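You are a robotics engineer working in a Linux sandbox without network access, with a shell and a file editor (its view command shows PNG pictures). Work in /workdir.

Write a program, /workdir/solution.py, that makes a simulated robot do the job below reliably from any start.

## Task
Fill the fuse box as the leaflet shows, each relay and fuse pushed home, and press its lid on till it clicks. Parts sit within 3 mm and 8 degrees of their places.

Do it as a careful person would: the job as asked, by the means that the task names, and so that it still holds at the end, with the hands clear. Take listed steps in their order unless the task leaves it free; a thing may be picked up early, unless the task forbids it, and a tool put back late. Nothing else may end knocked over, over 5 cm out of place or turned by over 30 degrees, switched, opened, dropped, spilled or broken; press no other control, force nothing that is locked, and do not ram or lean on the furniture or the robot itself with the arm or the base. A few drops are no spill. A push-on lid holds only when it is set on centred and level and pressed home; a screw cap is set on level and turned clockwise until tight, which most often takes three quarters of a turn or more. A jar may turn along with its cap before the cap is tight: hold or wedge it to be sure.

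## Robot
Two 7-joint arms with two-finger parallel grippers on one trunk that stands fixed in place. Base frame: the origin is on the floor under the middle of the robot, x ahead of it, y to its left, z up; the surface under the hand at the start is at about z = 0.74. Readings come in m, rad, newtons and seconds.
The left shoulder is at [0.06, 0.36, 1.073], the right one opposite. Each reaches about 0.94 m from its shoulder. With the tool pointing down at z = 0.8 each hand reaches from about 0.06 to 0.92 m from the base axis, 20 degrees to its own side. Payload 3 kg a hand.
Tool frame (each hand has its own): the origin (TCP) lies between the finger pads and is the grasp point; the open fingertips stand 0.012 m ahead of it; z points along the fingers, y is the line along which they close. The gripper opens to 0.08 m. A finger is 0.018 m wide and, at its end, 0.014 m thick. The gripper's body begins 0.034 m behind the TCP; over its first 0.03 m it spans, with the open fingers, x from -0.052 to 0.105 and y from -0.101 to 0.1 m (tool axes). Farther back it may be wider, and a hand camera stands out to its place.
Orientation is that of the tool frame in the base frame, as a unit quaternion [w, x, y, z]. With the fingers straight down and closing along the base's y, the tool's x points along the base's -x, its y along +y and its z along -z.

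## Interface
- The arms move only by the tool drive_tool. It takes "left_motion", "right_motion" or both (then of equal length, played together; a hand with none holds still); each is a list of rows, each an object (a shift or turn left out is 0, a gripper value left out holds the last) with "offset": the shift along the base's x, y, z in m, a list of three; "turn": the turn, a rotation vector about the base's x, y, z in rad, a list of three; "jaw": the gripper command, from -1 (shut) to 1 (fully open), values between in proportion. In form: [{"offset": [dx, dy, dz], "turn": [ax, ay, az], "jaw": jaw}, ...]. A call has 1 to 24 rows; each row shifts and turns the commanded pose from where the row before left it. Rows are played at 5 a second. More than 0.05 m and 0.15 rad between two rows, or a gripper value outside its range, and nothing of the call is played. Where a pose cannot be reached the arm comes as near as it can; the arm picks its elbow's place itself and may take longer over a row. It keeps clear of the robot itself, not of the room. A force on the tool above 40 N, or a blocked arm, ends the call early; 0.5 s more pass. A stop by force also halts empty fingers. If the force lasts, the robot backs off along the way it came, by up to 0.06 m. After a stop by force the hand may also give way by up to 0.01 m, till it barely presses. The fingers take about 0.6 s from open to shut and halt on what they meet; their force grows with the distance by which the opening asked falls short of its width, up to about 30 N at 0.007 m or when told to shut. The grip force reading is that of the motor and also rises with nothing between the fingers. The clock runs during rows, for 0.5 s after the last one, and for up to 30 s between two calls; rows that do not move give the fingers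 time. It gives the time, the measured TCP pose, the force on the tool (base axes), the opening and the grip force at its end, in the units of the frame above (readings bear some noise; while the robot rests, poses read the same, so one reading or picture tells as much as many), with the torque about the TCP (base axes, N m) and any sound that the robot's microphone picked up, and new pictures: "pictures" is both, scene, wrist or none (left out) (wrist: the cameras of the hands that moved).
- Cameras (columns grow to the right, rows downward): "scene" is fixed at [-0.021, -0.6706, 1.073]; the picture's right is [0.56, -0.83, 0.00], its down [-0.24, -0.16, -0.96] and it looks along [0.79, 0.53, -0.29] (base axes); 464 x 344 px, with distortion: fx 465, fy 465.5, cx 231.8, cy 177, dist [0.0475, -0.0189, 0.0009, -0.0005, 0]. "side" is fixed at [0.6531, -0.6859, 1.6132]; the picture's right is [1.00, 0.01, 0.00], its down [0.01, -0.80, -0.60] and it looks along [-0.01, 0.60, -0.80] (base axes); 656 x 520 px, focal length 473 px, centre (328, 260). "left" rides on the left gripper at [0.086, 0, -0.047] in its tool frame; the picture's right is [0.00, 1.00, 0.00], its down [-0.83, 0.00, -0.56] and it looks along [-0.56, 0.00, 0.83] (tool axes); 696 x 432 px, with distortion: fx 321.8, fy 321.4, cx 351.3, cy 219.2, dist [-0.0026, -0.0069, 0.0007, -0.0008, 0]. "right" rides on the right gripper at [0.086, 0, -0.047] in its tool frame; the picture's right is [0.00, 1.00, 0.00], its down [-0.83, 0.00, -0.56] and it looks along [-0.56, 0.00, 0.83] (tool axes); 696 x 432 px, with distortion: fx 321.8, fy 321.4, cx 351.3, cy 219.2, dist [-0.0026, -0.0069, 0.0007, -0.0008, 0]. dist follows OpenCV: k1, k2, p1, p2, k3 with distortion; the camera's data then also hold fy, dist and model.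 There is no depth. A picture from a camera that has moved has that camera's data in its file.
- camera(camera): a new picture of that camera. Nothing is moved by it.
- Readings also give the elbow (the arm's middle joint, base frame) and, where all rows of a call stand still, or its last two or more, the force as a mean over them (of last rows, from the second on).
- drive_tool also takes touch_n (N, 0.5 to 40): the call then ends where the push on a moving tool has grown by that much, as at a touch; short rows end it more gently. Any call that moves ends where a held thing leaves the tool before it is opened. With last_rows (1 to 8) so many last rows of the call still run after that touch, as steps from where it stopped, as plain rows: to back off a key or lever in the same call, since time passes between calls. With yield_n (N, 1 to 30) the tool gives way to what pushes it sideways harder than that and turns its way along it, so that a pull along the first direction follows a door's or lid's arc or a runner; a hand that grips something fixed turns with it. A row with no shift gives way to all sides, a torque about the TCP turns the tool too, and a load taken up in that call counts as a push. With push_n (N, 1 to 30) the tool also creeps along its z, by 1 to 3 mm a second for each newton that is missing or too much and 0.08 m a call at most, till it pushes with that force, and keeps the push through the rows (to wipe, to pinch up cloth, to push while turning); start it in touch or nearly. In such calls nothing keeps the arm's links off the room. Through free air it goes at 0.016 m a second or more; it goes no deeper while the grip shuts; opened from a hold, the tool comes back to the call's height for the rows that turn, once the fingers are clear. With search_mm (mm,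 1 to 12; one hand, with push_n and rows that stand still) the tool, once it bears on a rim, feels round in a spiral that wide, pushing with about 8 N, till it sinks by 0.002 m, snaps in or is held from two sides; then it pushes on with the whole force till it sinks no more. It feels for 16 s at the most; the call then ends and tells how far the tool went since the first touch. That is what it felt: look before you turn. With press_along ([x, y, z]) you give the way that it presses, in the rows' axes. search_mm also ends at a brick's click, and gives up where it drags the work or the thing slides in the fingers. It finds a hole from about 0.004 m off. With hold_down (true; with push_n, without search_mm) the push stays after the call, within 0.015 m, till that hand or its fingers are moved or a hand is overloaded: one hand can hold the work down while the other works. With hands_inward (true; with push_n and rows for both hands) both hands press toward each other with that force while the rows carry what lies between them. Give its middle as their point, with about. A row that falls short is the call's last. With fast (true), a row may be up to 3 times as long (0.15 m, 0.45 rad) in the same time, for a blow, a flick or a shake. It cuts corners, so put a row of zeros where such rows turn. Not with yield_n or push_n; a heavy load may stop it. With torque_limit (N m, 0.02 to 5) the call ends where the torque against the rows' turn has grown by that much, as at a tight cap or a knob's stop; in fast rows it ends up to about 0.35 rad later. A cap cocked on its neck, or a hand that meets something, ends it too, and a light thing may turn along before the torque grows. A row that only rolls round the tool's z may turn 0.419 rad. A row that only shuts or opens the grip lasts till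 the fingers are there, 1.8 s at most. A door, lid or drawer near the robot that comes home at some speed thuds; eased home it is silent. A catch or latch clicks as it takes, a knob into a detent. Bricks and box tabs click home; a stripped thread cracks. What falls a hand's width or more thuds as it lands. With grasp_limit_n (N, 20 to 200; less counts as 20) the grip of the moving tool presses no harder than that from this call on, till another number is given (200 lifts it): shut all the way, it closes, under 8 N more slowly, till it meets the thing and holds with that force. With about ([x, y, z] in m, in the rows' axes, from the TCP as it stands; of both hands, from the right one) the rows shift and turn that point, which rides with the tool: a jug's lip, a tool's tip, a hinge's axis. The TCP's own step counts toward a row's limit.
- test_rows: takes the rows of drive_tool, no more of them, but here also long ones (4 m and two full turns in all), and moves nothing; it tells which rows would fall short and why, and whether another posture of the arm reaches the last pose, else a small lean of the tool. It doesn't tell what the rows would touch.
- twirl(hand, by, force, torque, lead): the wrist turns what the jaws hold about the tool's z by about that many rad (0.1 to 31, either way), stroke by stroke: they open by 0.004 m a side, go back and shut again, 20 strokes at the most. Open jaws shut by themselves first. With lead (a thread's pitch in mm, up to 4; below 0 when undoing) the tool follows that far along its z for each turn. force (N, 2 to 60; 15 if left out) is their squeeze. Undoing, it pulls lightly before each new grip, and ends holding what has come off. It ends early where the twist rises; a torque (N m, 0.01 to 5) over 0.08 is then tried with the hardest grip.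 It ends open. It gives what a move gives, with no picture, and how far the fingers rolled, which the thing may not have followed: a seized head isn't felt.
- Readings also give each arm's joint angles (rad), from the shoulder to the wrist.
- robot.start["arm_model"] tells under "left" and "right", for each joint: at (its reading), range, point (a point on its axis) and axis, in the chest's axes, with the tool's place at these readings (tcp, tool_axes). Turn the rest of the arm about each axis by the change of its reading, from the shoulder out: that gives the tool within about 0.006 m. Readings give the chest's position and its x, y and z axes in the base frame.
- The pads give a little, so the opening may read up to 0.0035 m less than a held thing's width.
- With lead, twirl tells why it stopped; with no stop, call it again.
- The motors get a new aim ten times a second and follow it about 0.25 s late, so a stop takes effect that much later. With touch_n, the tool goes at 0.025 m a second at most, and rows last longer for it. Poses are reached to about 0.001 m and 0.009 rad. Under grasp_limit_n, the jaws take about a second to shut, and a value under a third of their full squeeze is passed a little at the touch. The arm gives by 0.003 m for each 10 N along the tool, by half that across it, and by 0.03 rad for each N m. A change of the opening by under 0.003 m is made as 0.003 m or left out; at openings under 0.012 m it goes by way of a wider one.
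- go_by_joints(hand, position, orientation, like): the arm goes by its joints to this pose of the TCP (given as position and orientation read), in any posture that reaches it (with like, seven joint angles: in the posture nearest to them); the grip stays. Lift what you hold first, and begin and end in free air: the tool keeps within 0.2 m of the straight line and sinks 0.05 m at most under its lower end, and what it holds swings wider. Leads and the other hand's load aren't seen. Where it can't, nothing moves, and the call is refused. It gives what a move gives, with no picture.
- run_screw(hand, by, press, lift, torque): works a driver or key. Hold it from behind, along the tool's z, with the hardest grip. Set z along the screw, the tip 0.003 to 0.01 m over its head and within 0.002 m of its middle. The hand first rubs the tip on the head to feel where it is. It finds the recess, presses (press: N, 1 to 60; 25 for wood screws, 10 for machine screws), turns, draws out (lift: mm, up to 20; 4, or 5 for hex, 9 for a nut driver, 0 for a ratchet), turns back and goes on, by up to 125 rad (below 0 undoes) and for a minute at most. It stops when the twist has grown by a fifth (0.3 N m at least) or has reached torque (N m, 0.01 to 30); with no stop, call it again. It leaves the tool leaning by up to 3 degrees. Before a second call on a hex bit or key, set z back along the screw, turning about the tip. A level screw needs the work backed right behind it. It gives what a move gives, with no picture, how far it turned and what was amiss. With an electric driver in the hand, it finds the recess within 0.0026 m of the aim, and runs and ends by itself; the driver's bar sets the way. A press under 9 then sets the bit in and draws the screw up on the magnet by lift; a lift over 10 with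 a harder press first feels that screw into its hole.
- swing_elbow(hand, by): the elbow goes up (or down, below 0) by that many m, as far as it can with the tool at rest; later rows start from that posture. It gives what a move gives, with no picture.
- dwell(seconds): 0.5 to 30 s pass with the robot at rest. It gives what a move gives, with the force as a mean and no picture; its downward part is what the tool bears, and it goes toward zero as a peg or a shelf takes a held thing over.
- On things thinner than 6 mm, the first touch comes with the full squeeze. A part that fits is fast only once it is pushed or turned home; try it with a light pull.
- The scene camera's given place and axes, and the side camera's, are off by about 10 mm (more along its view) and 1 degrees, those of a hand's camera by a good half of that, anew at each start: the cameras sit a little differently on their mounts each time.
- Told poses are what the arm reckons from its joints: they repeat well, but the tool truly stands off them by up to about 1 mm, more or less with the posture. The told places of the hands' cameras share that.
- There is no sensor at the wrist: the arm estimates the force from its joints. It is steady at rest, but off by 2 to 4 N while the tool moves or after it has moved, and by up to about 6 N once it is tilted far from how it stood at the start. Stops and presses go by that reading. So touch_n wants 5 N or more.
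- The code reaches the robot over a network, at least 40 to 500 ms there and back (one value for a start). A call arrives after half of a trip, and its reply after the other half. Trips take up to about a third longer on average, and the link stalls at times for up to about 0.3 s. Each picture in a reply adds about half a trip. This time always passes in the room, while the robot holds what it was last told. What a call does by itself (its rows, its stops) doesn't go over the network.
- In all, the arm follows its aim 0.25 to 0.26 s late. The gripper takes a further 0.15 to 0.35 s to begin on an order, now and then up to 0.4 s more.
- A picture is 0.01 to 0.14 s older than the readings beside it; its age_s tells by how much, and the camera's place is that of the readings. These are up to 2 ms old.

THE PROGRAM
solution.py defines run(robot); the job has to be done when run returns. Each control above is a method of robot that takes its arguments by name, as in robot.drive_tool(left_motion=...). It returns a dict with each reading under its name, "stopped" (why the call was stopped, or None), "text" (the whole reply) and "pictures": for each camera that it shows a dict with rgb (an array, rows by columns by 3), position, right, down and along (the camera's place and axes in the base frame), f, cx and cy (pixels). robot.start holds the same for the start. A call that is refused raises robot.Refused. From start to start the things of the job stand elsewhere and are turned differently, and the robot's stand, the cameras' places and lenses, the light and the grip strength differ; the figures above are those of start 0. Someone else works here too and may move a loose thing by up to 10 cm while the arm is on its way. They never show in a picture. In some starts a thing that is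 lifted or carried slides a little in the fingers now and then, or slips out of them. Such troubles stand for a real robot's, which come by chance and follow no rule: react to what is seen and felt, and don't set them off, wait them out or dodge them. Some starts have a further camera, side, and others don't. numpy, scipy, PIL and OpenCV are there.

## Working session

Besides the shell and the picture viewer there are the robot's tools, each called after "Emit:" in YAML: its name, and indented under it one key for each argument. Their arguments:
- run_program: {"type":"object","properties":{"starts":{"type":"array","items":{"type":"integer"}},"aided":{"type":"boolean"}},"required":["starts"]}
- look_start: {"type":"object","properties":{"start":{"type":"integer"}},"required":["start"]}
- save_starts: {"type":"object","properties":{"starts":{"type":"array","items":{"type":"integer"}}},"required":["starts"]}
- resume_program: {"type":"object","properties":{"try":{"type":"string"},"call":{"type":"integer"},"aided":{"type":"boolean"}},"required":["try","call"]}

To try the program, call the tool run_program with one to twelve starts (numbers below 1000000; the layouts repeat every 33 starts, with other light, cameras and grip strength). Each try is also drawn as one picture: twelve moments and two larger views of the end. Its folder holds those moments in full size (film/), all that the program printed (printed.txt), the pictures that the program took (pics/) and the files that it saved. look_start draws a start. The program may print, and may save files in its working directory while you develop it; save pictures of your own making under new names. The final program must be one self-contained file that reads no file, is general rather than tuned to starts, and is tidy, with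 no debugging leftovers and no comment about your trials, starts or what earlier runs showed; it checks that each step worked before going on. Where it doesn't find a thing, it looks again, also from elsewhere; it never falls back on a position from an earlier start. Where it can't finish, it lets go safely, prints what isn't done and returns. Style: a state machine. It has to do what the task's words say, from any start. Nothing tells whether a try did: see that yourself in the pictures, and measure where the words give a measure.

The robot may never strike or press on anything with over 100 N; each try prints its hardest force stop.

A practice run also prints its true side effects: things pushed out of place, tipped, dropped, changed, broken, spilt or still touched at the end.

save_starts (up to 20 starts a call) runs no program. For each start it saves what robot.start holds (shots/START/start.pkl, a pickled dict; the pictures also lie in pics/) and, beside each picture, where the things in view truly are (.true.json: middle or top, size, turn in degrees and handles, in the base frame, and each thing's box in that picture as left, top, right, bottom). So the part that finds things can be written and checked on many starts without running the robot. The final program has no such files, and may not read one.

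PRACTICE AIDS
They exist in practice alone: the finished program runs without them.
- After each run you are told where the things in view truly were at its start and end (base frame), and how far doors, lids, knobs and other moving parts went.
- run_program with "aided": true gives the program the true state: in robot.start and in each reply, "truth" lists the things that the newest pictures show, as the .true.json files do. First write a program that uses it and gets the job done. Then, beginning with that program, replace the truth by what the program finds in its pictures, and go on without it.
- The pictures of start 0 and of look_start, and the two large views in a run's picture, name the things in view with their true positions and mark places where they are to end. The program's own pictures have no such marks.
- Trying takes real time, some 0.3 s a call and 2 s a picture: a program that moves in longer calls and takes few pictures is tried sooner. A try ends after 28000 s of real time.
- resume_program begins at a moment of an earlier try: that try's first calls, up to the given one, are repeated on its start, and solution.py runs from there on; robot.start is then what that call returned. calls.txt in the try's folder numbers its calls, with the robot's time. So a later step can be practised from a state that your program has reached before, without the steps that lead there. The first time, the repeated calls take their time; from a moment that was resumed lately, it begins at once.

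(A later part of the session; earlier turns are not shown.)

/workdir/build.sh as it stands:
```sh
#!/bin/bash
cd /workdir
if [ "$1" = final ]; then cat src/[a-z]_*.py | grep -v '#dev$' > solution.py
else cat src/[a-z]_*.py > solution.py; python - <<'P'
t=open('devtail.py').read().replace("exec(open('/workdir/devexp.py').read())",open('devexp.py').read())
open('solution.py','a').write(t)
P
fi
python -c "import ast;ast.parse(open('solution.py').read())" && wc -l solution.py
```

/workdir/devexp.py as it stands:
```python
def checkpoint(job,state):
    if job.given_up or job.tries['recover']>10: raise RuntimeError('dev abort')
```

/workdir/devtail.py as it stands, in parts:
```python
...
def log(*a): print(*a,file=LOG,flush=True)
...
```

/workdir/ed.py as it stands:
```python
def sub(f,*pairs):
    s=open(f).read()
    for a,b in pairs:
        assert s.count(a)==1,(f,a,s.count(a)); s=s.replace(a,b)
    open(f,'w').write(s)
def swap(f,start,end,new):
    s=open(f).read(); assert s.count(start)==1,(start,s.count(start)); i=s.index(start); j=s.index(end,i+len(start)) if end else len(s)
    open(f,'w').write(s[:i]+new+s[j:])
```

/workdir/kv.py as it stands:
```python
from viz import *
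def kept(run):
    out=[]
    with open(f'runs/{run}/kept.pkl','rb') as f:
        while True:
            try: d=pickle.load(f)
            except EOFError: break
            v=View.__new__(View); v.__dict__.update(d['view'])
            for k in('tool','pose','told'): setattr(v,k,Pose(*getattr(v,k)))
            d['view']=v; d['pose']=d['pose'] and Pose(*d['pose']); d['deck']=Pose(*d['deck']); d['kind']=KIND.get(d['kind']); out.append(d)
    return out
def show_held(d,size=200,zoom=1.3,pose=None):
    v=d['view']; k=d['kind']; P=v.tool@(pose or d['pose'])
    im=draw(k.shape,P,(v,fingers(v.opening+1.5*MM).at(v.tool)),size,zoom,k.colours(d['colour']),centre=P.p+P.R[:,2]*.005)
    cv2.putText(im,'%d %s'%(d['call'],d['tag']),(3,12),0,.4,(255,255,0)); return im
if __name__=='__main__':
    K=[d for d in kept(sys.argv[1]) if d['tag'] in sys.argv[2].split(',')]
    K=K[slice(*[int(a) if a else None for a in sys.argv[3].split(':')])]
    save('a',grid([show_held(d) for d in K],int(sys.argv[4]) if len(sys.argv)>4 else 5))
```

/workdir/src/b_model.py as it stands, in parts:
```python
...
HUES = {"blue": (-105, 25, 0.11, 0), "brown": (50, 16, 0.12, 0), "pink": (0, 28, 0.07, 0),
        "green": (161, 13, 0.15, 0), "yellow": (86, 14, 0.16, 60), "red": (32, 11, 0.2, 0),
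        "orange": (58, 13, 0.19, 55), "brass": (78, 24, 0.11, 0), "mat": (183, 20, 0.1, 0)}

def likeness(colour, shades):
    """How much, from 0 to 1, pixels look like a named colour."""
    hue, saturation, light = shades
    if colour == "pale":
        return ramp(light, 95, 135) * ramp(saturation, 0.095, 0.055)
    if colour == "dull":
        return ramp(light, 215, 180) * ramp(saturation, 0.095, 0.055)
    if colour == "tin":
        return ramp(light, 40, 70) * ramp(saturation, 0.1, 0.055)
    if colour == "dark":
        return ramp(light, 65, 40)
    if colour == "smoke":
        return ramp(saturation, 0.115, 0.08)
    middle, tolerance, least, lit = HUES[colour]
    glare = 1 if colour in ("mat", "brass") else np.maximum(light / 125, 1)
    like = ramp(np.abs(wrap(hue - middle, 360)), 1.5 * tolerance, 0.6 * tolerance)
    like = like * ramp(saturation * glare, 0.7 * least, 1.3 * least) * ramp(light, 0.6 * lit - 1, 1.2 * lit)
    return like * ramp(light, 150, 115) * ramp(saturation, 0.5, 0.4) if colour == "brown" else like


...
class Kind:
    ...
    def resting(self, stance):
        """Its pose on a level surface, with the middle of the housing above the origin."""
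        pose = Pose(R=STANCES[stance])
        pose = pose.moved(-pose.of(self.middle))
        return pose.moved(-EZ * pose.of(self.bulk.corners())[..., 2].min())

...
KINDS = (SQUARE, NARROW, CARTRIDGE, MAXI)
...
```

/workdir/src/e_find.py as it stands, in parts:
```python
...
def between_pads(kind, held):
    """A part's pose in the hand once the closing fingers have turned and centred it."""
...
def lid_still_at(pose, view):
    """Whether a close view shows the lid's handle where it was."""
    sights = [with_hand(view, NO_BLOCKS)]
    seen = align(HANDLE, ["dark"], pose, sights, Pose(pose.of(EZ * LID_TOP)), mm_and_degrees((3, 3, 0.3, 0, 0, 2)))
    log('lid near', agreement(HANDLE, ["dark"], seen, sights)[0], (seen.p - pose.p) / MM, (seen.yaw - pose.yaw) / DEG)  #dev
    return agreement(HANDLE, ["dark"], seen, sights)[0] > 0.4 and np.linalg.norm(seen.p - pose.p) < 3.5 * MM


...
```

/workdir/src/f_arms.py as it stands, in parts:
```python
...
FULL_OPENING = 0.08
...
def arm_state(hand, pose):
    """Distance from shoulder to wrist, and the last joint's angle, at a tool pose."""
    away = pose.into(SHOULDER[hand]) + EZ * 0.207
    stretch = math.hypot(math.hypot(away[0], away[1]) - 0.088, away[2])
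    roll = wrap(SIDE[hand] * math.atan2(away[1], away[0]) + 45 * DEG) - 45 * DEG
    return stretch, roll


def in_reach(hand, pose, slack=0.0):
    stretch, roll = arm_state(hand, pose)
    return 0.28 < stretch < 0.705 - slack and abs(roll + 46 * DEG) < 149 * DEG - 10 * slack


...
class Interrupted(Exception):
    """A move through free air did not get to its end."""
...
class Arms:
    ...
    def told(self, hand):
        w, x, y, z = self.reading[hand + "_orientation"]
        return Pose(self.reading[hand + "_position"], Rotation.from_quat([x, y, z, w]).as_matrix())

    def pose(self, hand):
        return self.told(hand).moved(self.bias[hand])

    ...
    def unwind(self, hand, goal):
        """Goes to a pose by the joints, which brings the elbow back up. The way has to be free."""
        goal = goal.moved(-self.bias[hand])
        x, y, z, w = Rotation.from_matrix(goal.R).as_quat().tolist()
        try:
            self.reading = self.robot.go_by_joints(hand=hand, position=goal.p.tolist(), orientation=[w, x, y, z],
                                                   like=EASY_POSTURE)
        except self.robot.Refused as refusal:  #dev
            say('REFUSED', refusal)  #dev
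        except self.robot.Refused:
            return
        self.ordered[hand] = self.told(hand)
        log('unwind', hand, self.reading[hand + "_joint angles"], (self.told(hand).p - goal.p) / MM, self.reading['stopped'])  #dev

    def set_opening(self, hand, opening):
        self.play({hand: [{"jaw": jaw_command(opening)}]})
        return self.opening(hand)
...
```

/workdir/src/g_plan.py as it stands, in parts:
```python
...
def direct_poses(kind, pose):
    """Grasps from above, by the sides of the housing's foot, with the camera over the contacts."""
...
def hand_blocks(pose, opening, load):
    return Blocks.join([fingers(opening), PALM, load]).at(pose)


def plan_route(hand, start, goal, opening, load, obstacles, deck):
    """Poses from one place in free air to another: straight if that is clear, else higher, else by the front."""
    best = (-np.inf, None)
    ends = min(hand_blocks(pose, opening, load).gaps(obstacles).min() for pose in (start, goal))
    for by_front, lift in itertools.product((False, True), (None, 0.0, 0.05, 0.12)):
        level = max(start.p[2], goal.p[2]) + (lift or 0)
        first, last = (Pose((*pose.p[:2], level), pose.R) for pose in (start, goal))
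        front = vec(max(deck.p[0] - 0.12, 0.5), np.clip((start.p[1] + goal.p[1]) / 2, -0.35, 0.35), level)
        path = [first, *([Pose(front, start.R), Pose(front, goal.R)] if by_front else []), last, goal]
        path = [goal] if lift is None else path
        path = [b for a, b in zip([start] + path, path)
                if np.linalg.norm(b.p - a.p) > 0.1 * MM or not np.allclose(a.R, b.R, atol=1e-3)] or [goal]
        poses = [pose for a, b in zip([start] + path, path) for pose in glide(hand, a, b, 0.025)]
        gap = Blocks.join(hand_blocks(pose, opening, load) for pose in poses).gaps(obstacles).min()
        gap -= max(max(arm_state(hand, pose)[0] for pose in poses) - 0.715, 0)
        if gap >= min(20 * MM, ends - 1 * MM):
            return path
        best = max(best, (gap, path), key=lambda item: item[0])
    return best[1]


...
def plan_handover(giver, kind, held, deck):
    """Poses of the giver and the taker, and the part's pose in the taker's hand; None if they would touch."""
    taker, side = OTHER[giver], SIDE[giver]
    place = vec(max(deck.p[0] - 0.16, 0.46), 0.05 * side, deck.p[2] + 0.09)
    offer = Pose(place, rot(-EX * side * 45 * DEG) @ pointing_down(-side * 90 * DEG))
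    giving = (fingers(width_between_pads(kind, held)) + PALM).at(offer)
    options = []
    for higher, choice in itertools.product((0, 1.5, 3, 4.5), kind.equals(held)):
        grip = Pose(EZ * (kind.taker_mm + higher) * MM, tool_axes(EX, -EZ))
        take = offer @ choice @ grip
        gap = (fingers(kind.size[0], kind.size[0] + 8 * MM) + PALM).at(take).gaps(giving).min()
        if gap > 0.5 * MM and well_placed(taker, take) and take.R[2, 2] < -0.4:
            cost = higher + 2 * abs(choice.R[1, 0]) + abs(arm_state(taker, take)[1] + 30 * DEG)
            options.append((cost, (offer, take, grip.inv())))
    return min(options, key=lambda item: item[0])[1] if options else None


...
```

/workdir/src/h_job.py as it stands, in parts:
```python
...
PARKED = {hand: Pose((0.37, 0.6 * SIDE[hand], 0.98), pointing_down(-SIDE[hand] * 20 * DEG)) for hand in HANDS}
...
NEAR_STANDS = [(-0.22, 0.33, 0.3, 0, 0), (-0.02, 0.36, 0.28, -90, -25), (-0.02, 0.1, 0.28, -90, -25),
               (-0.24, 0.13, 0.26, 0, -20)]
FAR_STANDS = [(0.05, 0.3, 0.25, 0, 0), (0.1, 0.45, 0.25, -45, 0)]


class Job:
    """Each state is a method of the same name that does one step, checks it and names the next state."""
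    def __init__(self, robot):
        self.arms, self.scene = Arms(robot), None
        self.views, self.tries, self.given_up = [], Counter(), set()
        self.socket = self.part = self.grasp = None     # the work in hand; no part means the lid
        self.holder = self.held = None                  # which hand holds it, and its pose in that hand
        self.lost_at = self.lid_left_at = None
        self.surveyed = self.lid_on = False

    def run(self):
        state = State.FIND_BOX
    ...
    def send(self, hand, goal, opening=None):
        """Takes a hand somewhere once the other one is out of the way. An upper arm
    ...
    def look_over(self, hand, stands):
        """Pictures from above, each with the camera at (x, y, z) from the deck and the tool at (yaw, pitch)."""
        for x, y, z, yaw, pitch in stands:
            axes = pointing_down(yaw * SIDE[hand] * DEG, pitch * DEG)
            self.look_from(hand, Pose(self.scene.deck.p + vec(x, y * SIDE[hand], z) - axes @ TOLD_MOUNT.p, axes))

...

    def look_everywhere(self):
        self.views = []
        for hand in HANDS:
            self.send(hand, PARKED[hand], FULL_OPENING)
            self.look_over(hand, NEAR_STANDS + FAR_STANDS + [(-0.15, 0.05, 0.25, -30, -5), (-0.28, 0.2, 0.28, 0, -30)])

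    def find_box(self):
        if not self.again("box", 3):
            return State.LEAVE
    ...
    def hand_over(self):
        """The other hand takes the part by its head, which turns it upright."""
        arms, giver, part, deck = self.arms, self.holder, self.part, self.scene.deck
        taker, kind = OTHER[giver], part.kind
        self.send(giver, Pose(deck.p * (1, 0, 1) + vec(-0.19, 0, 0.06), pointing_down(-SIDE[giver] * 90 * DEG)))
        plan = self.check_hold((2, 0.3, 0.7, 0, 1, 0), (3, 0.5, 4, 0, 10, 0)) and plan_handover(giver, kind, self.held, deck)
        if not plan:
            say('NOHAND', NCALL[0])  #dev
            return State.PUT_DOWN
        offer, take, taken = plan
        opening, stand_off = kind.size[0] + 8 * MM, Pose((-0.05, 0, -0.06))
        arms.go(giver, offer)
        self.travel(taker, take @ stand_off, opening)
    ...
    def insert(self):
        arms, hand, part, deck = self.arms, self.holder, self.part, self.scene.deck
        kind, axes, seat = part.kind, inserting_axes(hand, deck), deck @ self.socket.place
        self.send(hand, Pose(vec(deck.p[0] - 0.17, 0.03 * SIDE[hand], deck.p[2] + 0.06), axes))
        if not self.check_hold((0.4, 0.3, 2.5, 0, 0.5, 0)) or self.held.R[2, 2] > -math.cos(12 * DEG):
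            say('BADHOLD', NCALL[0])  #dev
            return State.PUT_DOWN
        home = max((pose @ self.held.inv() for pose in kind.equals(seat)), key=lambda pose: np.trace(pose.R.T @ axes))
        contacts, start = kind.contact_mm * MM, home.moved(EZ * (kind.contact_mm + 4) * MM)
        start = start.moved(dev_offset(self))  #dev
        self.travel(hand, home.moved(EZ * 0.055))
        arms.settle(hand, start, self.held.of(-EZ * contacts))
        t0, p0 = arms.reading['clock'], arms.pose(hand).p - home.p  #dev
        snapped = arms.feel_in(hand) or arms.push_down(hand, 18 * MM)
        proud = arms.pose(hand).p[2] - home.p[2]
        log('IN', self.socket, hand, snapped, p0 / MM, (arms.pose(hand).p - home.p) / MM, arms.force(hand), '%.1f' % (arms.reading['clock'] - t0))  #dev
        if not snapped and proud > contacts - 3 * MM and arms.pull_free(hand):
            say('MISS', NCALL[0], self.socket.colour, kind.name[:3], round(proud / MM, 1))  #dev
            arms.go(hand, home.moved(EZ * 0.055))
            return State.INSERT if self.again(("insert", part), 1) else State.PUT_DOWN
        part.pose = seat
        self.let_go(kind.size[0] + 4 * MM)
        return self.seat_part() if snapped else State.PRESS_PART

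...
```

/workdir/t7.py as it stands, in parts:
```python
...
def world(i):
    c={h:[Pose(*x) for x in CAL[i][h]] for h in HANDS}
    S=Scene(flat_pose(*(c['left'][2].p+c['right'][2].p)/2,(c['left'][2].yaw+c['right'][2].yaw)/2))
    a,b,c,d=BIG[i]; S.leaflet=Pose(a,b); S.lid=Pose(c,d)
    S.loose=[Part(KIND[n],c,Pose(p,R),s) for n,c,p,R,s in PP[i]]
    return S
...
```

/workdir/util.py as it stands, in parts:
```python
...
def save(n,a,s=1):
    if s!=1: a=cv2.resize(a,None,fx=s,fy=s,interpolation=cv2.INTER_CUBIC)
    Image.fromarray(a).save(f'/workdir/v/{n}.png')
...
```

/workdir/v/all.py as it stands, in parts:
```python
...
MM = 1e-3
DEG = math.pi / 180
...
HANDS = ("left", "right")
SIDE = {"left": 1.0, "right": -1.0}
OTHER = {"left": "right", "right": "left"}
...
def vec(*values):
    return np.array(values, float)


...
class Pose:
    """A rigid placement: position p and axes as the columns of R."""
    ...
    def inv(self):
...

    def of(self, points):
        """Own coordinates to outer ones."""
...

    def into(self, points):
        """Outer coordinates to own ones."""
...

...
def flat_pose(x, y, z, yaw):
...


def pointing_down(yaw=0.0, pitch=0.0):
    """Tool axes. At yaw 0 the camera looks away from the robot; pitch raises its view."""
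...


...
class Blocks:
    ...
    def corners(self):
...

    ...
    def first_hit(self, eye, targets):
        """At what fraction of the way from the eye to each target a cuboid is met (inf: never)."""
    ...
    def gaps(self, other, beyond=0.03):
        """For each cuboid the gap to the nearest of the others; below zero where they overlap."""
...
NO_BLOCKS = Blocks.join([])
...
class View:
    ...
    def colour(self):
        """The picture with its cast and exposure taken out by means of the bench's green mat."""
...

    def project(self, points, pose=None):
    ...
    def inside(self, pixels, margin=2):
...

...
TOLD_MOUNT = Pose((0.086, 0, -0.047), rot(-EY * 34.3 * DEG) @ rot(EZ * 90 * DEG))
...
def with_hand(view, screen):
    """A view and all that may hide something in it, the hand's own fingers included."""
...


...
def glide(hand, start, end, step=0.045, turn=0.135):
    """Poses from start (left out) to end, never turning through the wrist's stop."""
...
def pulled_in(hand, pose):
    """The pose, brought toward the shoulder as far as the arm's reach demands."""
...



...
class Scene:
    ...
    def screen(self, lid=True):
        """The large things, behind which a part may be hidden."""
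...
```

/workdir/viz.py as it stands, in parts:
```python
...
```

```bash
cd /workdir && sed -n "1360,1400p" runs/017_start21/log.txt | cut -c1-200; grep -n -B8 -A3 "^INT DRAG *$" runs/016_start*/log.txt | cut -c1-220 | head -30; grep -n "^INT DRAG" runs/016_start*/log.txt
```

```text
      #1061 r 10 t1859 [791.4 -402.7 1007.6] F [1.400 -0.500 -0.900] w79.9 q [-0.1, 0.7, 0.1, 1.2, -0.2, 1.3, -1.2]  
      #1063 r 16 t1863 [799.0 -361.1 1003.8] F [1.300 -2.4 -1.000] w79.9 q [0.1, 0.7, -0.1, 1.1, 0.2, 1.3, 0.7]  
lid (array([0.958, -0.390, 0.740]), 17.896419624477016)
== DRAG 1863.3 orange maxi fuse (socket at -44, -90 mm)
      #1065 r 24 t1869 [565.4 -349.8 1004.5] F [2.1 -2.1 -0.600] w0.0 q [0.2, -0.0, -0.1, 2.3, -0.4, 1.0, -1.1]  
      #1066 r 21 t1874 [908.1 -394.7 846.0] F [0.900 -0.500 0.0] w0.0 q [0.1, 1.1, -0.1, 1.0, -0.2, 0.6, -2.4]  
      #1067 r 1 t1875 [906.8 -394.7 824.8] F [2.1 -0.200 -0.800] w0.0 q [0.1, 1.1, -0.1, 1.0, -0.2, 0.6, -2.4]  
      #1068 r 1 t1876 [907.8 -393.2 826.6] F [2.2 -0.800 -0.400] w0.0 q [0.1, 1.1, -0.1, 1.0, -0.2, 0.6, -2.4]  
      #1069 r 1 t1877 [906.6 -393.6 825.6] F [3.0 -0.900 -0.400] w0.0 q [0.1, 1.1, -0.1, 1.0, -0.2, 0.6, -2.4]  
      #1070 r 1 t1878 [908.1 -394.3 825.2] F [2.8 -1.400 -0.300] w0.0 q [0.1, 1.2, -0.1, 1.0, -0.2, 0.6, -2.4]  
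      #1071 r 12 t1881 [908.3 -393.9 799.8] F [2.6 -0.600 1.000] w0.0 q [0.0, 1.2, -0.1, 1.0, -0.2, 0.6, -2.4] stopped in row 12 (right hand): the force on the tool changed by as much as was asked; th
descend [1.004 -0.188 1.180] stopped in row 12 (right hand): the force on the tool changed by as much as was asked; the commanded pose now lies on the row's line, as far along as the tool got
      #1072 r 24 t1886 [854.6 -395.8 799.7] F [5.4 -1.6 5.5] w0.0 q [0.1, 1.0, -0.2, 1.4, -0.3, 0.4, -2.3]  
      #1073 r 15 t1890 [810.9 -397.5 798.7] F [4.5 -2.8 5.9] w0.0 q [0.1, 0.9, -0.2, 1.6, -0.3, 0.2, -2.3]  
DRAG None True [-90.0 -5.0] [-88.0 -3.0] 22
      #1074 r 2 t1891 [809.2 -397.5 855.2] F [2.1 -2.8 -0.800] w0.0 q [0.1, 0.8, -0.2, 1.7, -0.3, 0.3, -2.3]  
== FIND_LID 1891.0 orange maxi fuse (socket at -44, -90 mm)
      #1075 r 21 t1896 [746.0 -386.9 1004.3] F [-0.600 -0.900 -1.000] w79.9 q [0.3, 0.8, -0.6, 1.2, 0.3, 1.6, -0.2]  
      #1077 r 10 t1899 [791.0 -407.1 1004.0] F [1.300 -0.500 -0.600] w79.9 q [0.2, 0.7, -0.4, 1.2, 0.1, 1.3, -1.3]  
      #1079 r 16 t1903 [789.4 -361.7 1000.3] F [-0.400 -1.6 0.500] w79.9 q [0.4, 0.8, -0.6, 1.2, 0.5, 1.4, 0.6]  
lid (array([0.892, -0.388, 0.740]), 19.80137944515502)
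== TAKE_LID 1902.6 orange maxi fuse (socket at -44, -90 mm)
      #1081 r 10 t1906 [891.4 -387.1 857.1] F [-0.100 -2.6 -0.700] w79.9 q [0.1, 1.0, -0.2, 1.1, 0.6, 0.6, -0.7]  
lid near 0.859775753185261 [1.143 0.381 -0.003] -0.4462328780112378
      #1083 r 1 t1907 [890.8 -386.7 842.4] F [1.400 -2.0 -0.300] w79.9 q [0.1, 1.1, -0.2, 1.1, 0.6, 0.6, -0.7]  
      #1084 r 1 t1908 [891.4 -387.2 823.6] F [0.800 -2.3 -0.600] w79.9 q [0.1, 1.1, -0.2, 1.1, 0.6, 0.6, -0.8]  
      #1085 r 1 t1909 [891.4 -388.3 828.3] F [0.700 -2.1 -0.700] w79.9 q [0.1, 1.1, -0.2, 1.1, 0.6, 0.6, -0.7]  
      #1086 r 1 t1910 [893.1 -388.5 828.3] F [1.400 -1.8 -0.400] w79.9 q [0.1, 1.1, -0.2, 1.1, 0.6, 0.6, -0.7]  
      #1087 r 1 t1910 [891.6 -388.2 828.4] F [1.8 -1.400 -0.800] w79.9 q [0.1, 1.1, -0.2, 1.1, 0.6, 0.6, -0.7]  
      #1088 r 10 t1913 [892.1 -388.3 800.8] F [1.5 -1.100 0.900] w79.9 q [0.1, 1.2, -0.2, 1.1, 0.6, 0.6, -0.8]  
descend [-0.272 0.185 -0.250] None
      #1089 r 1 t1915 [892.1 -388.2 800.9] F [0.200 -1.5 -0.200] w70.0 q [0.1, 1.2, -0.2, 1.1, 0.6, 0.6, -0.8]  
      #1090 r 5 t1916 [890.9 -387.4 887.1] F [0.800 -2.9 -1.400] w70.0 q [0.1, 1.0, -0.2, 1.2, 0.6, 0.7, -0.7]  
== SET_LID 1916.3 orange maxi fuse (socket at -44, -90 mm)
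      #1091 r 9 t1919 [683.4 -98.6 898.4] F [1.400 -2.3 -2.0] w69.6 q [1.0, 0.6, -0.6, 2.0, 0.4, 0.3, 0.1]  
      #1093 r 13 t1922 [684.1 -98.0 862.1] F [0.900 -2.2 -2.7] w69.6 q [1.0, 0.7, -0.5, 2.0, 0.5, 0.2, 0.1]  
      #1094 r 1 t1923 [684.3 -98.9 857.8] F [0.900 -2.2 -2.8] w69.6 q [1.0, 0.7, -0.5, 2.0, 0.5, 0.2, 0.1]  
      #1095 r 1 t1924 [684.8 -100.1 861.7] F [0.500 -1.5 -2.7] w69.6 q [1.0, 0.7, -0.5, 2.0, 0.5, 0.2, 0.1]  
      #1096 r 7 t1926 [685.4 -100.5 846.8] F [1.300 -1.5 -0.100] w69.6 q [1.0, 0.7, -0.5, 2.0, 0.5, 0.2, 0.1] stopped in row 7 (right hand): the force on the tool changed by as much as was asked; the 
      #1097 r 2 t1927 [685.4 -100.5 846.8] F [2.4 -3.2 3.5] w69.6 q [1.0, 0.7, -0.5, 2.0, 0.5, 0.2, 0.1]  
      #1098 r 2 t1928 [685.3 -100.5 846.7] F [2.8 -2.7 7.4] w69.6 q [1.0, 0.7, -0.5, 2.0, 0.5, 0.2, 0.1]  
runs/016_start0/log.txt:1148:INT DRAG 867 
```

```bash
cd /workdir && export OMP_NUM_THREADS=1 OPENBLAS_NUM_THREADS=1 && python - <<'E'
from ed import *
sub('src/b_model.py',
('"orange": (58, 13, 0.19, 55)','"orange": (59, 13, 0.19, 55)'),
('"yellow": (86, 14, 0.16, 60)','"yellow": (88, 15, 0.16, 60)'),
('''    """How much, from 0 to 1, pixels look like a named colour."""''','''    """How much, from 0 to 1, pixels look like a named colour. Glare pales a part, so less is asked of bright ones."""'''))
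sub('src/f_arms.py',
('''        log('unwind', hand, self.reading[hand + "_joint angles"], (self.told(hand).p - goal.p) / MM, self.reading['stopped'])  #dev
''','''        log('unwind', hand, self.reading[hand + "_joint angles"], (self.told(hand).p - goal.p) / MM, self.reading['stopped'])  #dev
        if self.reading["stopped"]:
            raise Interrupted(self.reading["stopped"])
'''),
('''def in_reach(hand, pose, slack=0.0):
    stretch, roll = arm_state(hand, pose)
''','''def in_reach(hand, pose, slack=0.0):
    """Each millimetre of slack in the stretch also keeps the last joint 0.01 rad off its stops."""
    stretch, roll = arm_state(hand, pose)
'''))
sub('src/e_find.py',('np.linalg.norm(seen.p - pose.p) < 3.5 * MM','np.linalg.norm(seen.p - pose.p) < 5.5 * MM'))
sub('src/g_plan.py',
('gap -= max(max(arm_state(hand, pose)[0] for pose in poses) - 0.715, 0)','gap -= 3 * max(max(arm_state(hand, pose)[0] for pose in poses) - 0.708, 0)'),
('deck.p[2] + 0.09)','deck.p[2] + 0.06)'))
sub('src/h_job.py',
('vec(-0.19, 0, 0.06)','vec(-0.185, 0, 0.03)'),
('''    def look_everywhere(self):
        self.views = []
        for hand in HANDS:
            self.send(hand, PARKED[hand], FULL_OPENING)
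            self.look_over(hand, NEAR_STANDS + FAR_STANDS + [(-0.15, 0.05, 0.25, -30, -5), (-0.28, 0.2, 0.28, 0, -30)])
''','''    def look_everywhere(self):
        """Pictures of the whole bench, each time from slightly different stands."""
        self.views = []
        stands = np.array(NEAR_STANDS + FAR_STANDS + FRONT_STANDS) + next(self.stand_shifts)
        for hand in HANDS:
            self.send(hand, PARKED[hand], FULL_OPENING)
            self.look_over(hand, stands)
'''),
('''FAR_STANDS = [(0.05, 0.3, 0.25, 0, 0), (0.1, 0.45, 0.25, -45, 0)]
''','''FAR_STANDS = [(0.05, 0.3, 0.25, 0, 0), (0.1, 0.45, 0.25, -45, 0)]
FRONT_STANDS = [(-0.15, 0.05, 0.25, -30, -5), (-0.28, 0.2, 0.28, 0, -30)]
STAND_SHIFTS = [(0, 0, 0, 0, 0), (-0.02, 0.06, 0.02, -15, -6), (-0.02, -0.05, 0, 10, 6)]
'''),
('''        self.surveyed = self.lid_on = False
''','''        self.surveyed = self.lid_on = False
        self.stand_shifts = itertools.cycle(STAND_SHIFTS)
'''))
E
cat t7.py | head -30; python - <<'E'
from viz import *
for deckx in (.585,.685):
  deck=Pose((deckx,0,.79))
  for giver in HANDS:
    for kind in KINDS:
      for st in kind.stances:
        P=flat_pose(.5,0,.74,0)@kind.resting(st)
        _,g,w,_=next(direct_poses(kind,P)); held=between_pads(kind,g.inv()@P)
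        r=plan_handover(giver,kind,held,deck)
        if not r: print('none',giver,kind.name,st); continue
        offer,take,taken=r
        lo=lambda p,o:hand_blocks(p,o,NO_BLOCKS).corners()[...,2].min()-.74
        if deckx<.6: print(giver,kind.name,st,np.round([lo(offer,w),lo(take,.04),lo(take@Pose((-.05,0,-.06)),.04)],3),np.round(arm_state(giver,offer),2),np.round(arm_state(OTHER[giver],take),2))
E
```

```text
from t4 import *
PP=pickle.load(open('parts.pkl','rb')); BIG=pickle.load(open('big.pkl','rb'))
def world(i):
    c={h:[Pose(*x) for x in CAL[i][h]] for h in HANDS}
    S=Scene(flat_pose(*(c['left'][2].p+c['right'][2].p)/2,(c['left'][2].yaw+c['right'][2].yaw)/2))
    a,b,c,d=BIG[i]; S.leaflet=Pose(a,b); S.lid=Pose(c,d)
    S.loose=[Part(KIND[n],c,Pose(p,R),s) for n,c,p,R,s in PP[i]]
    return S
def one(i):
    S=world(i); t0=time.time(); out=[]; nd=0
    for so in SOCKETS:
        gv=givers_for(so,S.deck)
        opts=[(plan_pick(p,gv,S.obstacles(p)),p) for p in S.loose if p.suits(so)]
        g,p=min(opts,key=lambda o:1e9 if o[0] is None else o[0].cost+(0 if o[0].direct else 100))
        xy=tuple(((p.middle-S.deck.p)[:2]/MM).round().astype(int).tolist())
        if not gv: out.append('NOGIVER')
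        if g is None: out.append('NONE %s%s'%(p.kind.name[:3],xy))
        elif g.direct: nd+=1
        elif g.cost>7: out.append('%s%s %.0f'%(p.kind.name[:3],xy,g.cost))
        S.loose.remove(p); S.seated[so]=Part(p.kind,p.colour,S.deck@so.place,1)
    print(i,'direct',nd,'%.0fs'%(time.time()-t0),'; '.join(out),flush=True)
if __name__=='__main__':
  from multiprocessing import Pool
  Pool(2).map(one,[int(a) for a in sys.argv[1:]] or range(33),1)
left square relay x up [0.061 0.074 0.116] [ 0.36 -1.42] [0.4  0.31]
left narrow relay y up [0.061 0.074 0.151] [ 0.36 -1.42] [ 0.4  -1.27]
left narrow relay x up [0.061 0.078 0.121] [ 0.36 -1.42] [0.4  0.31]
left cartridge fuse x up [0.061 0.074 0.116] [ 0.36 -1.42] [0.4 0.3]
left cartridge fuse y up [0.061 0.072 0.15 ] [ 0.36 -1.42] [ 0.4  -1.27]
left maxi fuse x up [0.061 0.071 0.113] [ 0.36 -1.42] [0.4 0.3]
right square relay x up [0.061 0.074 0.116] [ 0.36 -1.42] [0.4  0.31]
right narrow relay y up [0.061 0.074 0.151] [ 0.36 -1.42] [ 0.4  -1.27]
right narrow relay x up [0.061 0.078 0.121] [ 0.36 -1.42] [0.4  0.31]
right cartridge fuse x up [0.061 0.074 0.116] [ 0.36 -1.42] [0.4 0.3]
right cartridge fuse y up [0.061 0.072 0.15 ] [ 0.36 -1.42] [ 0.4  -1.27]
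right maxi fuse x up [0.061 0.071 0.113] [ 0.36 -1.42] [0.4 0.3]
```

```bash
cd /workdir && export OMP_NUM_THREADS=1 OPENBLAS_NUM_THREADS=1 && cat > t26.py <<'E'
from t7 import *
worst={}
for i in range(33):
    S=world(i); ob=S.screen()
    for k,sh in enumerate(STAND_SHIFTS):
        for hand in HANDS:
            prev=PARKED[hand]
            for j,(x,y,z,yaw,pitch) in enumerate(np.array(NEAR_STANDS+FAR_STANDS+FRONT_STANDS)+sh):
                axes=pointing_down(yaw*SIDE[hand]*DEG,pitch*DEG)
                P=pulled_in(hand,Pose(S.deck.p+vec(x,y*SIDE[hand],z)-axes@TOLD_MOUNT.p,axes))
                g=min(hand_blocks(q,.08,NO_BLOCKS).gaps(ob,.1).min() for q in glide(hand,prev,P)); prev=P
                worst[k,j]=min(worst.get((k,j),(1,)),(round(float(g),3),i,hand))
print(worst)
E
python t26.py; (time python t4.py) 2>&1 | tail -20
```

```text
{(0, 0): (0.1, 0, 'left'), (0, 1): (0.1, 0, 'left'), (0, 2): (0.1, 0, 'left'), (0, 3): (0.1, 0, 'left'), (0, 4): (0.1, 0, 'left'), (0, 5): (0.077, 18, 'left'), (0, 6): (0.078, 18, 'left'), (0, 7): (0.1, 0, 'left'), (1, 0): (0.1, 0, 'left'), (1, 1): (0.1, 0, 'left'), (1, 2): (0.1, 0, 'left'), (1, 3): (0.1, 0, 'left'), (1, 4): (0.1, 0, 'left'), (1, 5): (0.085, 18, 'left'), (1, 6): (0.078, 18, 'left'), (1, 7): (0.1, 0, 'left'), (2, 0): (0.1, 0, 'left'), (2, 1): (0.1, 0, 'left'), (2, 2): (0.1, 0, 'left'), (2, 3): (0.1, 0, 'left'), (2, 4): (0.1, 0, 'left'), (2, 5): (0.07, 18, 'left'), (2, 6): (0.09, 18, 'left'), (2, 7): (0.1, 0, 'left')}
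7 18 min 0.75 next 0.00 med 1.3 18s nar e4 nar/blue t94/90 y-0 s0.91
8 18 min 0.76 next 0.00 med 1.2 18s car e4 car/green t92/90 y-1 s0.80
16 18 min 0.70 next 0.00 med 0.9 19s max e1 max/red t90/90 y30 s0.94
17 18 min 0.71 next 0.00 med 0.8 18s car e6 car/green t97/64 y1 s0.73
15 18 min 0.60 next 0.00 med 1.4 124s 
26 18 min 0.65 next 0.00 med 1.5 122s 
28 18 min 0.61 next 0.00 med 1.2 125s 
31 18 min 0.69 next 0.00 med 0.9 18s squ e3 squ/grey t83/90 y-5 s0.69
32 18 min 0.72 next 0.00 med 1.3 18s car e2 car/yellow t103/90 y88 s0.92

real	7m37.095s
user	14m55.482s
sys	0m0.917s
```

```bash
cd /workdir && ./build.sh
```

```text
2177 solution.py
```

Emit:
run_program:
  starts: [25,30,31,32,1,3]

```text
start 25: the program ran to its end; ended at 1647 s after 966 calls; force stops 0; side effects: none; picture: runs/018_start25/film.png
truly, at the start (base frame, m): square relay middle [0.505, 0.152, 0.754], turned 3.0 degrees; square relay middle [0.795, 0.162, 0.754], turned 72.0 degrees; square relay middle [0.515, 0.233, 0.754], turned -82.0 degrees; square relay middle [0.79, 0.029, 0.754], turned 78.0 degrees; narrow relay middle [0.606, 0.098, 0.752], turned -90.0 degrees; narrow relay middle [0.604, 0.394, 0.748], turned -130.0 degrees; narrow relay middle [0.73, 0.158, 0.748], turned 77.0 degrees; cartridge fuse middle [0.678, -0.43, 0.746], turned -120.0 degrees; cartridge fuse middle [0.76, -0.058, 0.746], turned 129.0 degrees; cartridge fuse middle [0.503, -0.18, 0.746], turned 148.0 degrees; cartridge fuse middle [0.569, -0.222, 0.746], turned -87.0 degrees; cartridge fuse middle [0.48, -0.359, 0.746], turned -21.0 degrees; maxi fuse middle [0.537, -0.287, 0.744], turned 137.0 degrees; maxi fuse middle [0.8, -0.047, 0.744], turned -58.0 degrees;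 maxi fuse middle [0.767, -0.154, 0.744], turned -69.0 degrees; maxi fuse middle [0.627, -0.404, 0.747], turned -90.0 degrees
truly, at the end (base frame, m): square relay middle [0.679, -0.077, 0.798], turned 180.0 degrees; square relay middle [0.679, -0.023, 0.798], turned 180.0 degrees; square relay middle [0.68, 0.031, 0.798], turned -180.0 degrees; square relay middle [0.679, -0.131, 0.798], turned 180.0 degrees; narrow relay middle [0.636, -0.013, 0.798], turned 0.0 degrees; narrow relay middle [0.636, 0.016, 0.798], turned -180.0 degrees; narrow relay middle [0.636, 0.045, 0.798], turned 0.0 degrees; cartridge fuse middle [0.635, -0.046, 0.795], turned -180.0 degrees; cartridge fuse middle [0.635, -0.146, 0.795], turned 180.0 degrees; cartridge fuse middle [0.635, -0.096, 0.795], turned 180.0 degrees; cartridge fuse middle [0.635, -0.121, 0.795], turned 180.0 degrees; cartridge fuse middle [0.635, -0.071, 0.796], turned -180.0 degrees; maxi fuse middle [0.592, 0.04, 0.794], turned 180.0 degrees; maxi fuse middle [0.592, 0.004, 0.794], turned 180.0 degrees; maxi fuse middle [0.591, -0.104, 0.794], turned 180.0 degrees; maxi fuse middle [0.591, -0.068, 0.794], turned 180.0 degrees
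All parts are pushed home and the lid is on.
seated 18 snaps 19 clock 1647.3 real 1959 DRAG car True [0.0 20.0] [0.0 19.0] 20; UNSEEN 212; LID True [0.900 0.600 -2.3]

start 30: the program ran to its end; ended at 1488 s after 829 calls; force stops 0; side effects: none; picture: runs/018_start30/film.png
truly, at the start (base frame, m): square relay middle [0.742, 0.119, 0.754], turned 43.0 degrees; square relay middle [0.42, -0.011, 0.754], turned -69.0 degrees; square relay middle [0.726, 0.008, 0.754], turned -173.0 degrees; square relay middle [0.714, -0.207, 0.754], turned -97.0 degrees; narrow relay middle [0.704, 0.231, 0.748], turned -19.0 degrees; narrow relay middle [0.35, 0.065, 0.748], turned 68.0 degrees; narrow relay middle [0.652, 0.276, 0.748], turned -98.0 degrees; cartridge fuse middle [0.389, -0.372, 0.746], turned 148.0 degrees; cartridge fuse middle [0.469, -0.214, 0.746], turned 5.0 degrees; cartridge fuse middle [0.473, -0.084, 0.747], turned 172.0 degrees; cartridge fuse middle [0.613, -0.536, 0.746], turned -130.0 degrees; cartridge fuse middle [0.629, -0.462, 0.746], turned -11.0 degrees; maxi fuse middle [0.37, -0.232, 0.744], turned -58.0 degrees; maxi fuse middle [0.692, -0.298, 0.744], turned 84.0 degrees; maxi fuse middle [0.396, -0.135, 0.744], turned -132.0 degrees; maxi fuse middle [0.625, -0.254, 0.749], turned 90.0 degrees
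truly, at the end (base frame, m): square relay middle [0.629, -0.127, 0.798], turned -179.0 degrees; square relay middle [0.629, -0.073, 0.798], turned -180.0 degrees; square relay middle [0.629, -0.019, 0.798], turned -180.0 degrees; square relay middle [0.629, -0.181, 0.798], turned -179.0 degrees; narrow relay middle [0.585, -0.005, 0.798], turned 0.0 degrees; narrow relay middle [0.585, -0.034, 0.798], turned 0.0 degrees; narrow relay middle [0.585, -0.063, 0.798], turned 180.0 degrees; cartridge fuse middle [0.585, -0.096, 0.796], turned 180.0 degrees; cartridge fuse middle [0.585, -0.121, 0.796], turned 180.0 degrees; cartridge fuse middle [0.585, -0.146, 0.795], turned 180.0 degrees; cartridge fuse middle [0.585, -0.171, 0.796], turned -180.0 degrees; cartridge fuse middle [0.585, -0.196, 0.795], turned -180.0 degrees; maxi fuse middle [0.541, -0.01, 0.794], turned -180.0 degrees; maxi fuse middle [0.541, -0.046, 0.794], turned -180.0 degrees; maxi fuse middle [0.541, -0.154, 0.794], turned -180.0 degrees; maxi fuse middle [0.541, -0.118, 0.794], turned 0.0 degrees
All parts are pushed home and the lid is on.
seated 18 snaps 19 clock 1487.8 real 1834 UNSEEN 49; LID True [-0.200 -0.800 -1.300]

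start 31: the program ran to its end; ended at 2001 s after 903 calls; force stops 0; side effects: none; picture: runs/018_start31/film.png
truly, at the start (base frame, m): square relay middle [0.745, 0.264, 0.754], turned -120.0 degrees; square relay middle [0.536, 0.351, 0.754], turned 39.0 degrees; square relay middle [0.423, 0.185, 0.754], turned -31.0 degrees; square relay middle [0.645, 0.104, 0.757], turned -81.0 degrees; narrow relay middle [0.397, 0.12, 0.748], turned 73.0 degrees; narrow relay middle [0.561, 0.101, 0.753], turned 33.0 degrees; narrow relay middle [0.749, 0.113, 0.748], turned 39.0 degrees; cartridge fuse middle [0.775, -0.11, 0.746], turned 77.0 degrees; cartridge fuse middle [0.715, -0.185, 0.746], turned -60.0 degrees; cartridge fuse middle [0.677, -0.324, 0.746], turned 68.0 degrees; cartridge fuse middle [0.693, -0.101, 0.746], turned 27.0 degrees; cartridge fuse middle [0.54, -0.454, 0.746], turned 71.0 degrees; maxi fuse middle [0.422, -0.153, 0.744], turned 100.0 degrees; maxi fuse middle [0.678, -0.372, 0.744], turned 91.0 degrees; maxi fuse middle [0.449, -0.381, 0.744], turned 136.0 degrees; maxi fuse middle [0.725, 0.04, 0.744], turned 163.0 degrees
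truly, at the end (base frame, m): square relay middle [0.629, -0.078, 0.798], turned 180.0 degrees; square relay middle [0.628, -0.024, 0.798], turned 180.0 degrees; square relay middle [0.629, 0.03, 0.798], turned 180.0 degrees; square relay middle [0.628, -0.132, 0.798], turned -180.0 degrees; narrow relay middle [0.584, 0.045, 0.798], turned 0.0 degrees; narrow relay middle [0.584, 0.015, 0.798], turned 0.0 degrees; narrow relay middle [0.584, -0.013, 0.798], turned 0.0 degrees; cartridge fuse middle [0.584, -0.122, 0.795], turned 180.0 degrees; cartridge fuse middle [0.584, -0.147, 0.796], turned 180.0 degrees; cartridge fuse middle [0.584, -0.097, 0.796], turned 180.0 degrees; cartridge fuse middle [0.584, -0.047, 0.796], turned -180.0 degrees; cartridge fuse middle [0.584, -0.072, 0.796], turned 180.0 degrees; maxi fuse middle [0.54, 0.039, 0.794], turned 180.0 degrees; maxi fuse middle [0.54, 0.003, 0.794], turned 180.0 degrees; maxi fuse middle [0.54, -0.033, 0.794], turned 180.0 degrees; maxi fuse middle [0.54, -0.069, 0.794], turned 180.0 degrees
All parts are pushed home and the lid is on.
seated 18 snaps 19 clock 2000.9 real 2256 DRAG max True [20.0 0.0] [19.0 0.0] 20; LID True [-0.800 1.100 -2.3]

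start 32: the program ran to its end; ended at 1950 s after 891 calls; force stops 0; side effects: none; picture: runs/018_start32/film.png
truly, at the start (base frame, m): square relay middle [0.705, 0.21, 0.754], turned 115.0 degrees; square relay middle [0.445, 0.079, 0.754], turned -37.0 degrees; square relay middle [0.745, 0.102, 0.754], turned 100.0 degrees; square relay middle [0.73, 0.379, 0.754], turned 113.0 degrees; narrow relay middle [0.455, 0.291, 0.748], turned -20.0 degrees; narrow relay middle [0.451, 0.167, 0.748], turned -13.0 degrees; narrow relay middle [0.751, 0.272, 0.748], turned 21.0 degrees; cartridge fuse middle [0.411, -0.261, 0.746], turned -50.0 degrees; cartridge fuse middle [0.715, -0.188, 0.746], turned -80.0 degrees; cartridge fuse middle [0.575, -0.307, 0.748], turned -116.0 degrees; cartridge fuse middle [0.784, -0.169, 0.746], turned -134.0 degrees; cartridge fuse middle [0.584, -0.105, 0.748], turned 80.0 degrees; maxi fuse middle [0.731, -0.106, 0.744], turned 55.0 degrees; maxi fuse middle [0.73, -0.003, 0.744], turned -131.0 degrees; maxi fuse middle [0.509, -0.339, 0.744], turned 64.0 degrees; maxi fuse middle [0.5, -0.169, 0.744], turned -118.0 degrees
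truly, at the end (base frame, m): square relay middle [0.63, 0.131, 0.798], turned 179.0 degrees; square relay middle [0.63, -0.031, 0.798], turned 90.0 degrees; square relay middle [0.63, 0.023, 0.798], turned 180.0 degrees; square relay middle [0.63, 0.077, 0.798], turned -180.0 degrees; narrow relay middle [0.586, 0.145, 0.798], turned 0.0 degrees; narrow relay middle [0.586, 0.116, 0.798], turned 0.0 degrees; narrow relay middle [0.586, 0.087, 0.798], turned 0.0 degrees; cartridge fuse middle [0.586, 0.054, 0.796], turned -180.0 degrees; cartridge fuse middle [0.585, 0.029, 0.796], turned -180.0 degrees; cartridge fuse middle [0.586, 0.004, 0.795], turned -180.0 degrees; cartridge fuse middle [0.585, -0.021, 0.796], turned -180.0 degrees; cartridge fuse middle [0.586, -0.046, 0.795], turned 180.0 degrees; maxi fuse middle [0.542, 0.14, 0.794], turned 180.0 degrees; maxi fuse middle [0.542, 0.104, 0.794], turned 180.0 degrees; maxi fuse middle [0.542, 0.068, 0.794], turned 180.0 degrees; maxi fuse middle [0.542, 0.032, 0.794], turned 180.0 degrees
All parts are pushed home and the lid is on.
seated 18 snaps 19 clock 1949.8 real 2284 DRAG max True [-40.0 0.0] [-38.0 0.0] 25; INT INSERT 221 slip; DRAG car True [-17.0 -10.0] [-16.0 -11.0] 20; LID True [-0.100 0.800 -2.0]

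start 1: the program ran to its end; ended at 1903 s after 1030 calls; force stops 0; side effects: none; picture: runs/018_start1/film.png
truly, at the start (base frame, m): square relay middle [0.815, 0.24, 0.754], turned 169.0 degrees; square relay middle [0.753, 0.21, 0.754], turned -60.0 degrees; square relay middle [0.597, 0.249, 0.758], turned -90.0 degrees; square relay middle [0.787, 0.421, 0.754], turned 101.0 degrees; narrow relay middle [0.432, 0.164, 0.748], turned 133.0 degrees; narrow relay middle [0.705, 0.455, 0.75], turned 66.0 degrees; narrow relay middle [0.814, 0.317, 0.748], turned -157.0 degrees; cartridge fuse middle [0.784, 0.036, 0.746], turned -14.0 degrees; cartridge fuse middle [0.514, 0.056, 0.746], turned 115.0 degrees; cartridge fuse middle [0.772, 0.1, 0.746], turned -119.0 degrees; cartridge fuse middle [0.609, -0.053, 0.747], turned -112.0 degrees; cartridge fuse middle [0.497, 0.125, 0.746], turned -119.0 degrees; maxi fuse middle [0.749, -0.148, 0.744], turned 42.0 degrees; maxi fuse middle [0.609, -0.254, 0.746], turned -90.0 degrees; maxi fuse middle [0.42, 0.0, 0.744], turned -23.0 degrees; maxi fuse middle [0.661, -0.048, 0.749], turned 80.0 degrees
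truly, at the end (base frame, m): square relay middle [0.679, 0.181, 0.798], turned -180.0 degrees; square relay middle [0.68, 0.019, 0.798], turned -180.0 degrees; square relay middle [0.679, 0.073, 0.798], turned -180.0 degrees; square relay middle [0.679, 0.127, 0.798], turned 180.0 degrees; narrow relay middle [0.635, 0.137, 0.798], turned 0.0 degrees; narrow relay middle [0.635, 0.166, 0.798], turned 0.0 degrees; narrow relay middle [0.635, 0.195, 0.798], turned -180.0 degrees; cartridge fuse middle [0.635, 0.104, 0.796], turned 180.0 degrees; cartridge fuse middle [0.635, 0.079, 0.795], turned 180.0 degrees; cartridge fuse middle [0.635, 0.054, 0.796], turned 180.0 degrees; cartridge fuse middle [0.636, 0.029, 0.795], turned 180.0 degrees; cartridge fuse middle [0.636, 0.004, 0.795], turned -180.0 degrees; maxi fuse middle [0.591, 0.19, 0.794], turned -180.0 degrees; maxi fuse middle [0.591, 0.154, 0.794], turned -180.0 degrees; maxi fuse middle [0.591, 0.118, 0.794], turned -180.0 degrees; maxi fuse middle [0.591, 0.082, 0.794], turned 0.0 degrees
All parts are pushed home and the lid is on.
seated 18 snaps 19 clock 1902.7 real 2221 UNSEEN 235; INT INSERT 751 slip; DRAG None True [-88.0 -17.0] [-87.0 -16.0] 22; DRAG None True [-27.0 -42.0] [-28.0 -42.0] 21; LID True [-0.200 -0.200 -1.200]

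start 3: the program ran to its end; ended at 1421 s after 820 calls; force stops 0; side effects: none; picture: runs/018_start3/film.png
truly, at the start (base frame, m): square relay middle [0.744, 0.076, 0.754], turned 32.0 degrees; square relay middle [0.747, 0.188, 0.754], turned -90.0 degrees; square relay middle [0.512, 0.287, 0.755], turned -127.0 degrees; square relay middle [0.45, -0.013, 0.754], turned -178.0 degrees; narrow relay middle [0.637, 0.101, 0.752], turned -90.0 degrees; narrow relay middle [0.419, 0.352, 0.748], turned 92.0 degrees; narrow relay middle [0.688, 0.292, 0.748], turned -84.0 degrees; cartridge fuse middle [0.445, -0.233, 0.746], turned 20.0 degrees; cartridge fuse middle [0.491, -0.356, 0.746], turned -98.0 degrees; cartridge fuse middle [0.62, -0.435, 0.746], turned -91.0 degrees; cartridge fuse middle [0.765, -0.093, 0.746], turned 56.0 degrees; cartridge fuse middle [0.455, 0.053, 0.746], turned 164.0 degrees; maxi fuse middle [0.749, -0.15, 0.744], turned -58.0 degrees; maxi fuse middle [0.393, -0.147, 0.744], turned 176.0 degrees; maxi fuse middle [0.731, -0.213, 0.744], turned -113.0 degrees; maxi fuse middle [0.388, -0.092, 0.744], turned 162.0 degrees
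truly, at the end (base frame, m): square relay middle [0.63, 0.031, 0.798], turned 179.0 degrees; square relay middle [0.629, -0.131, 0.798], turned -180.0 degrees; square relay middle [0.63, -0.077, 0.798], turned 180.0 degrees; square relay middle [0.629, -0.023, 0.798], turned -180.0 degrees; narrow relay middle [0.586, -0.013, 0.798], turned 0.0 degrees; narrow relay middle [0.586, 0.016, 0.798], turned 0.0 degrees; narrow relay middle [0.586, 0.045, 0.798], turned 0.0 degrees; cartridge fuse middle [0.585, -0.046, 0.796], turned -179.0 degrees; cartridge fuse middle [0.585, -0.071, 0.796], turned 180.0 degrees; cartridge fuse middle [0.585, -0.096, 0.796], turned 179.0 degrees; cartridge fuse middle [0.585, -0.121, 0.796], turned -180.0 degrees; cartridge fuse middle [0.585, -0.146, 0.795], turned 180.0 degrees; maxi fuse middle [0.542, 0.04, 0.794], turned 180.0 degrees; maxi fuse middle [0.542, 0.004, 0.794], turned 180.0 degrees; maxi fuse middle [0.541, -0.104, 0.794], turned 180.0 degrees; maxi fuse middle [0.541, -0.068, 0.795], turned 180.0 degrees
All parts are pushed home and the lid is on.
seated 18 snaps 19 clock 1420.6 real 1746 LID True [0.100 -0.300 -1.200]
```

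```bash
cd /workdir && export OMP_NUM_THREADS=1 && python - <<'E'
from kv import *
K=kept('018_start32')
L=[d for d in K if d['tag'] in('held','near','lid','search')]
best=None
for d in L:
    v=d['view']; p=d['deck'].of(vec(.044,-.054,.025))
    if d['call']>400 and v.inside(v.project(p),60) and v.pose.into(p)[2]>0.03 and np.isinf(with_hand(v,NO_BLOCKS)[1].first_hit(v.pose.p,p[None]))[0] and d['call']<860:
        s=np.linalg.norm(v.pose.p-p)
        if best is None or s<best[0]: best=(s,d)
d=best[1]; print(best[0],d['call'],d['tag'])
im=(255*(d['view'].rgb/255.)**.6).astype(np.uint8)
save('a',cv2.resize(up(im),None,fx=1.6,fy=1.6,interpolation=cv2.INTER_CUBIC))
E
ls runs/018_start32 runs/018_start32/film | head -40
```

```text
0.19076766961746494 858 lid
runs/018_start32:
calls.txt
film
film.png
kept.pkl
log.txt
pics
printed.txt
solution.py

runs/018_start32/film:
00_0s.png
01_60s.png
02_117s.png
03_198s.png
04_310s.png
05_485s.png
06_674s.png
07_929s.png
08_1149s.png
09_1422s.png
10_1663s.png
11_1950s.png
```

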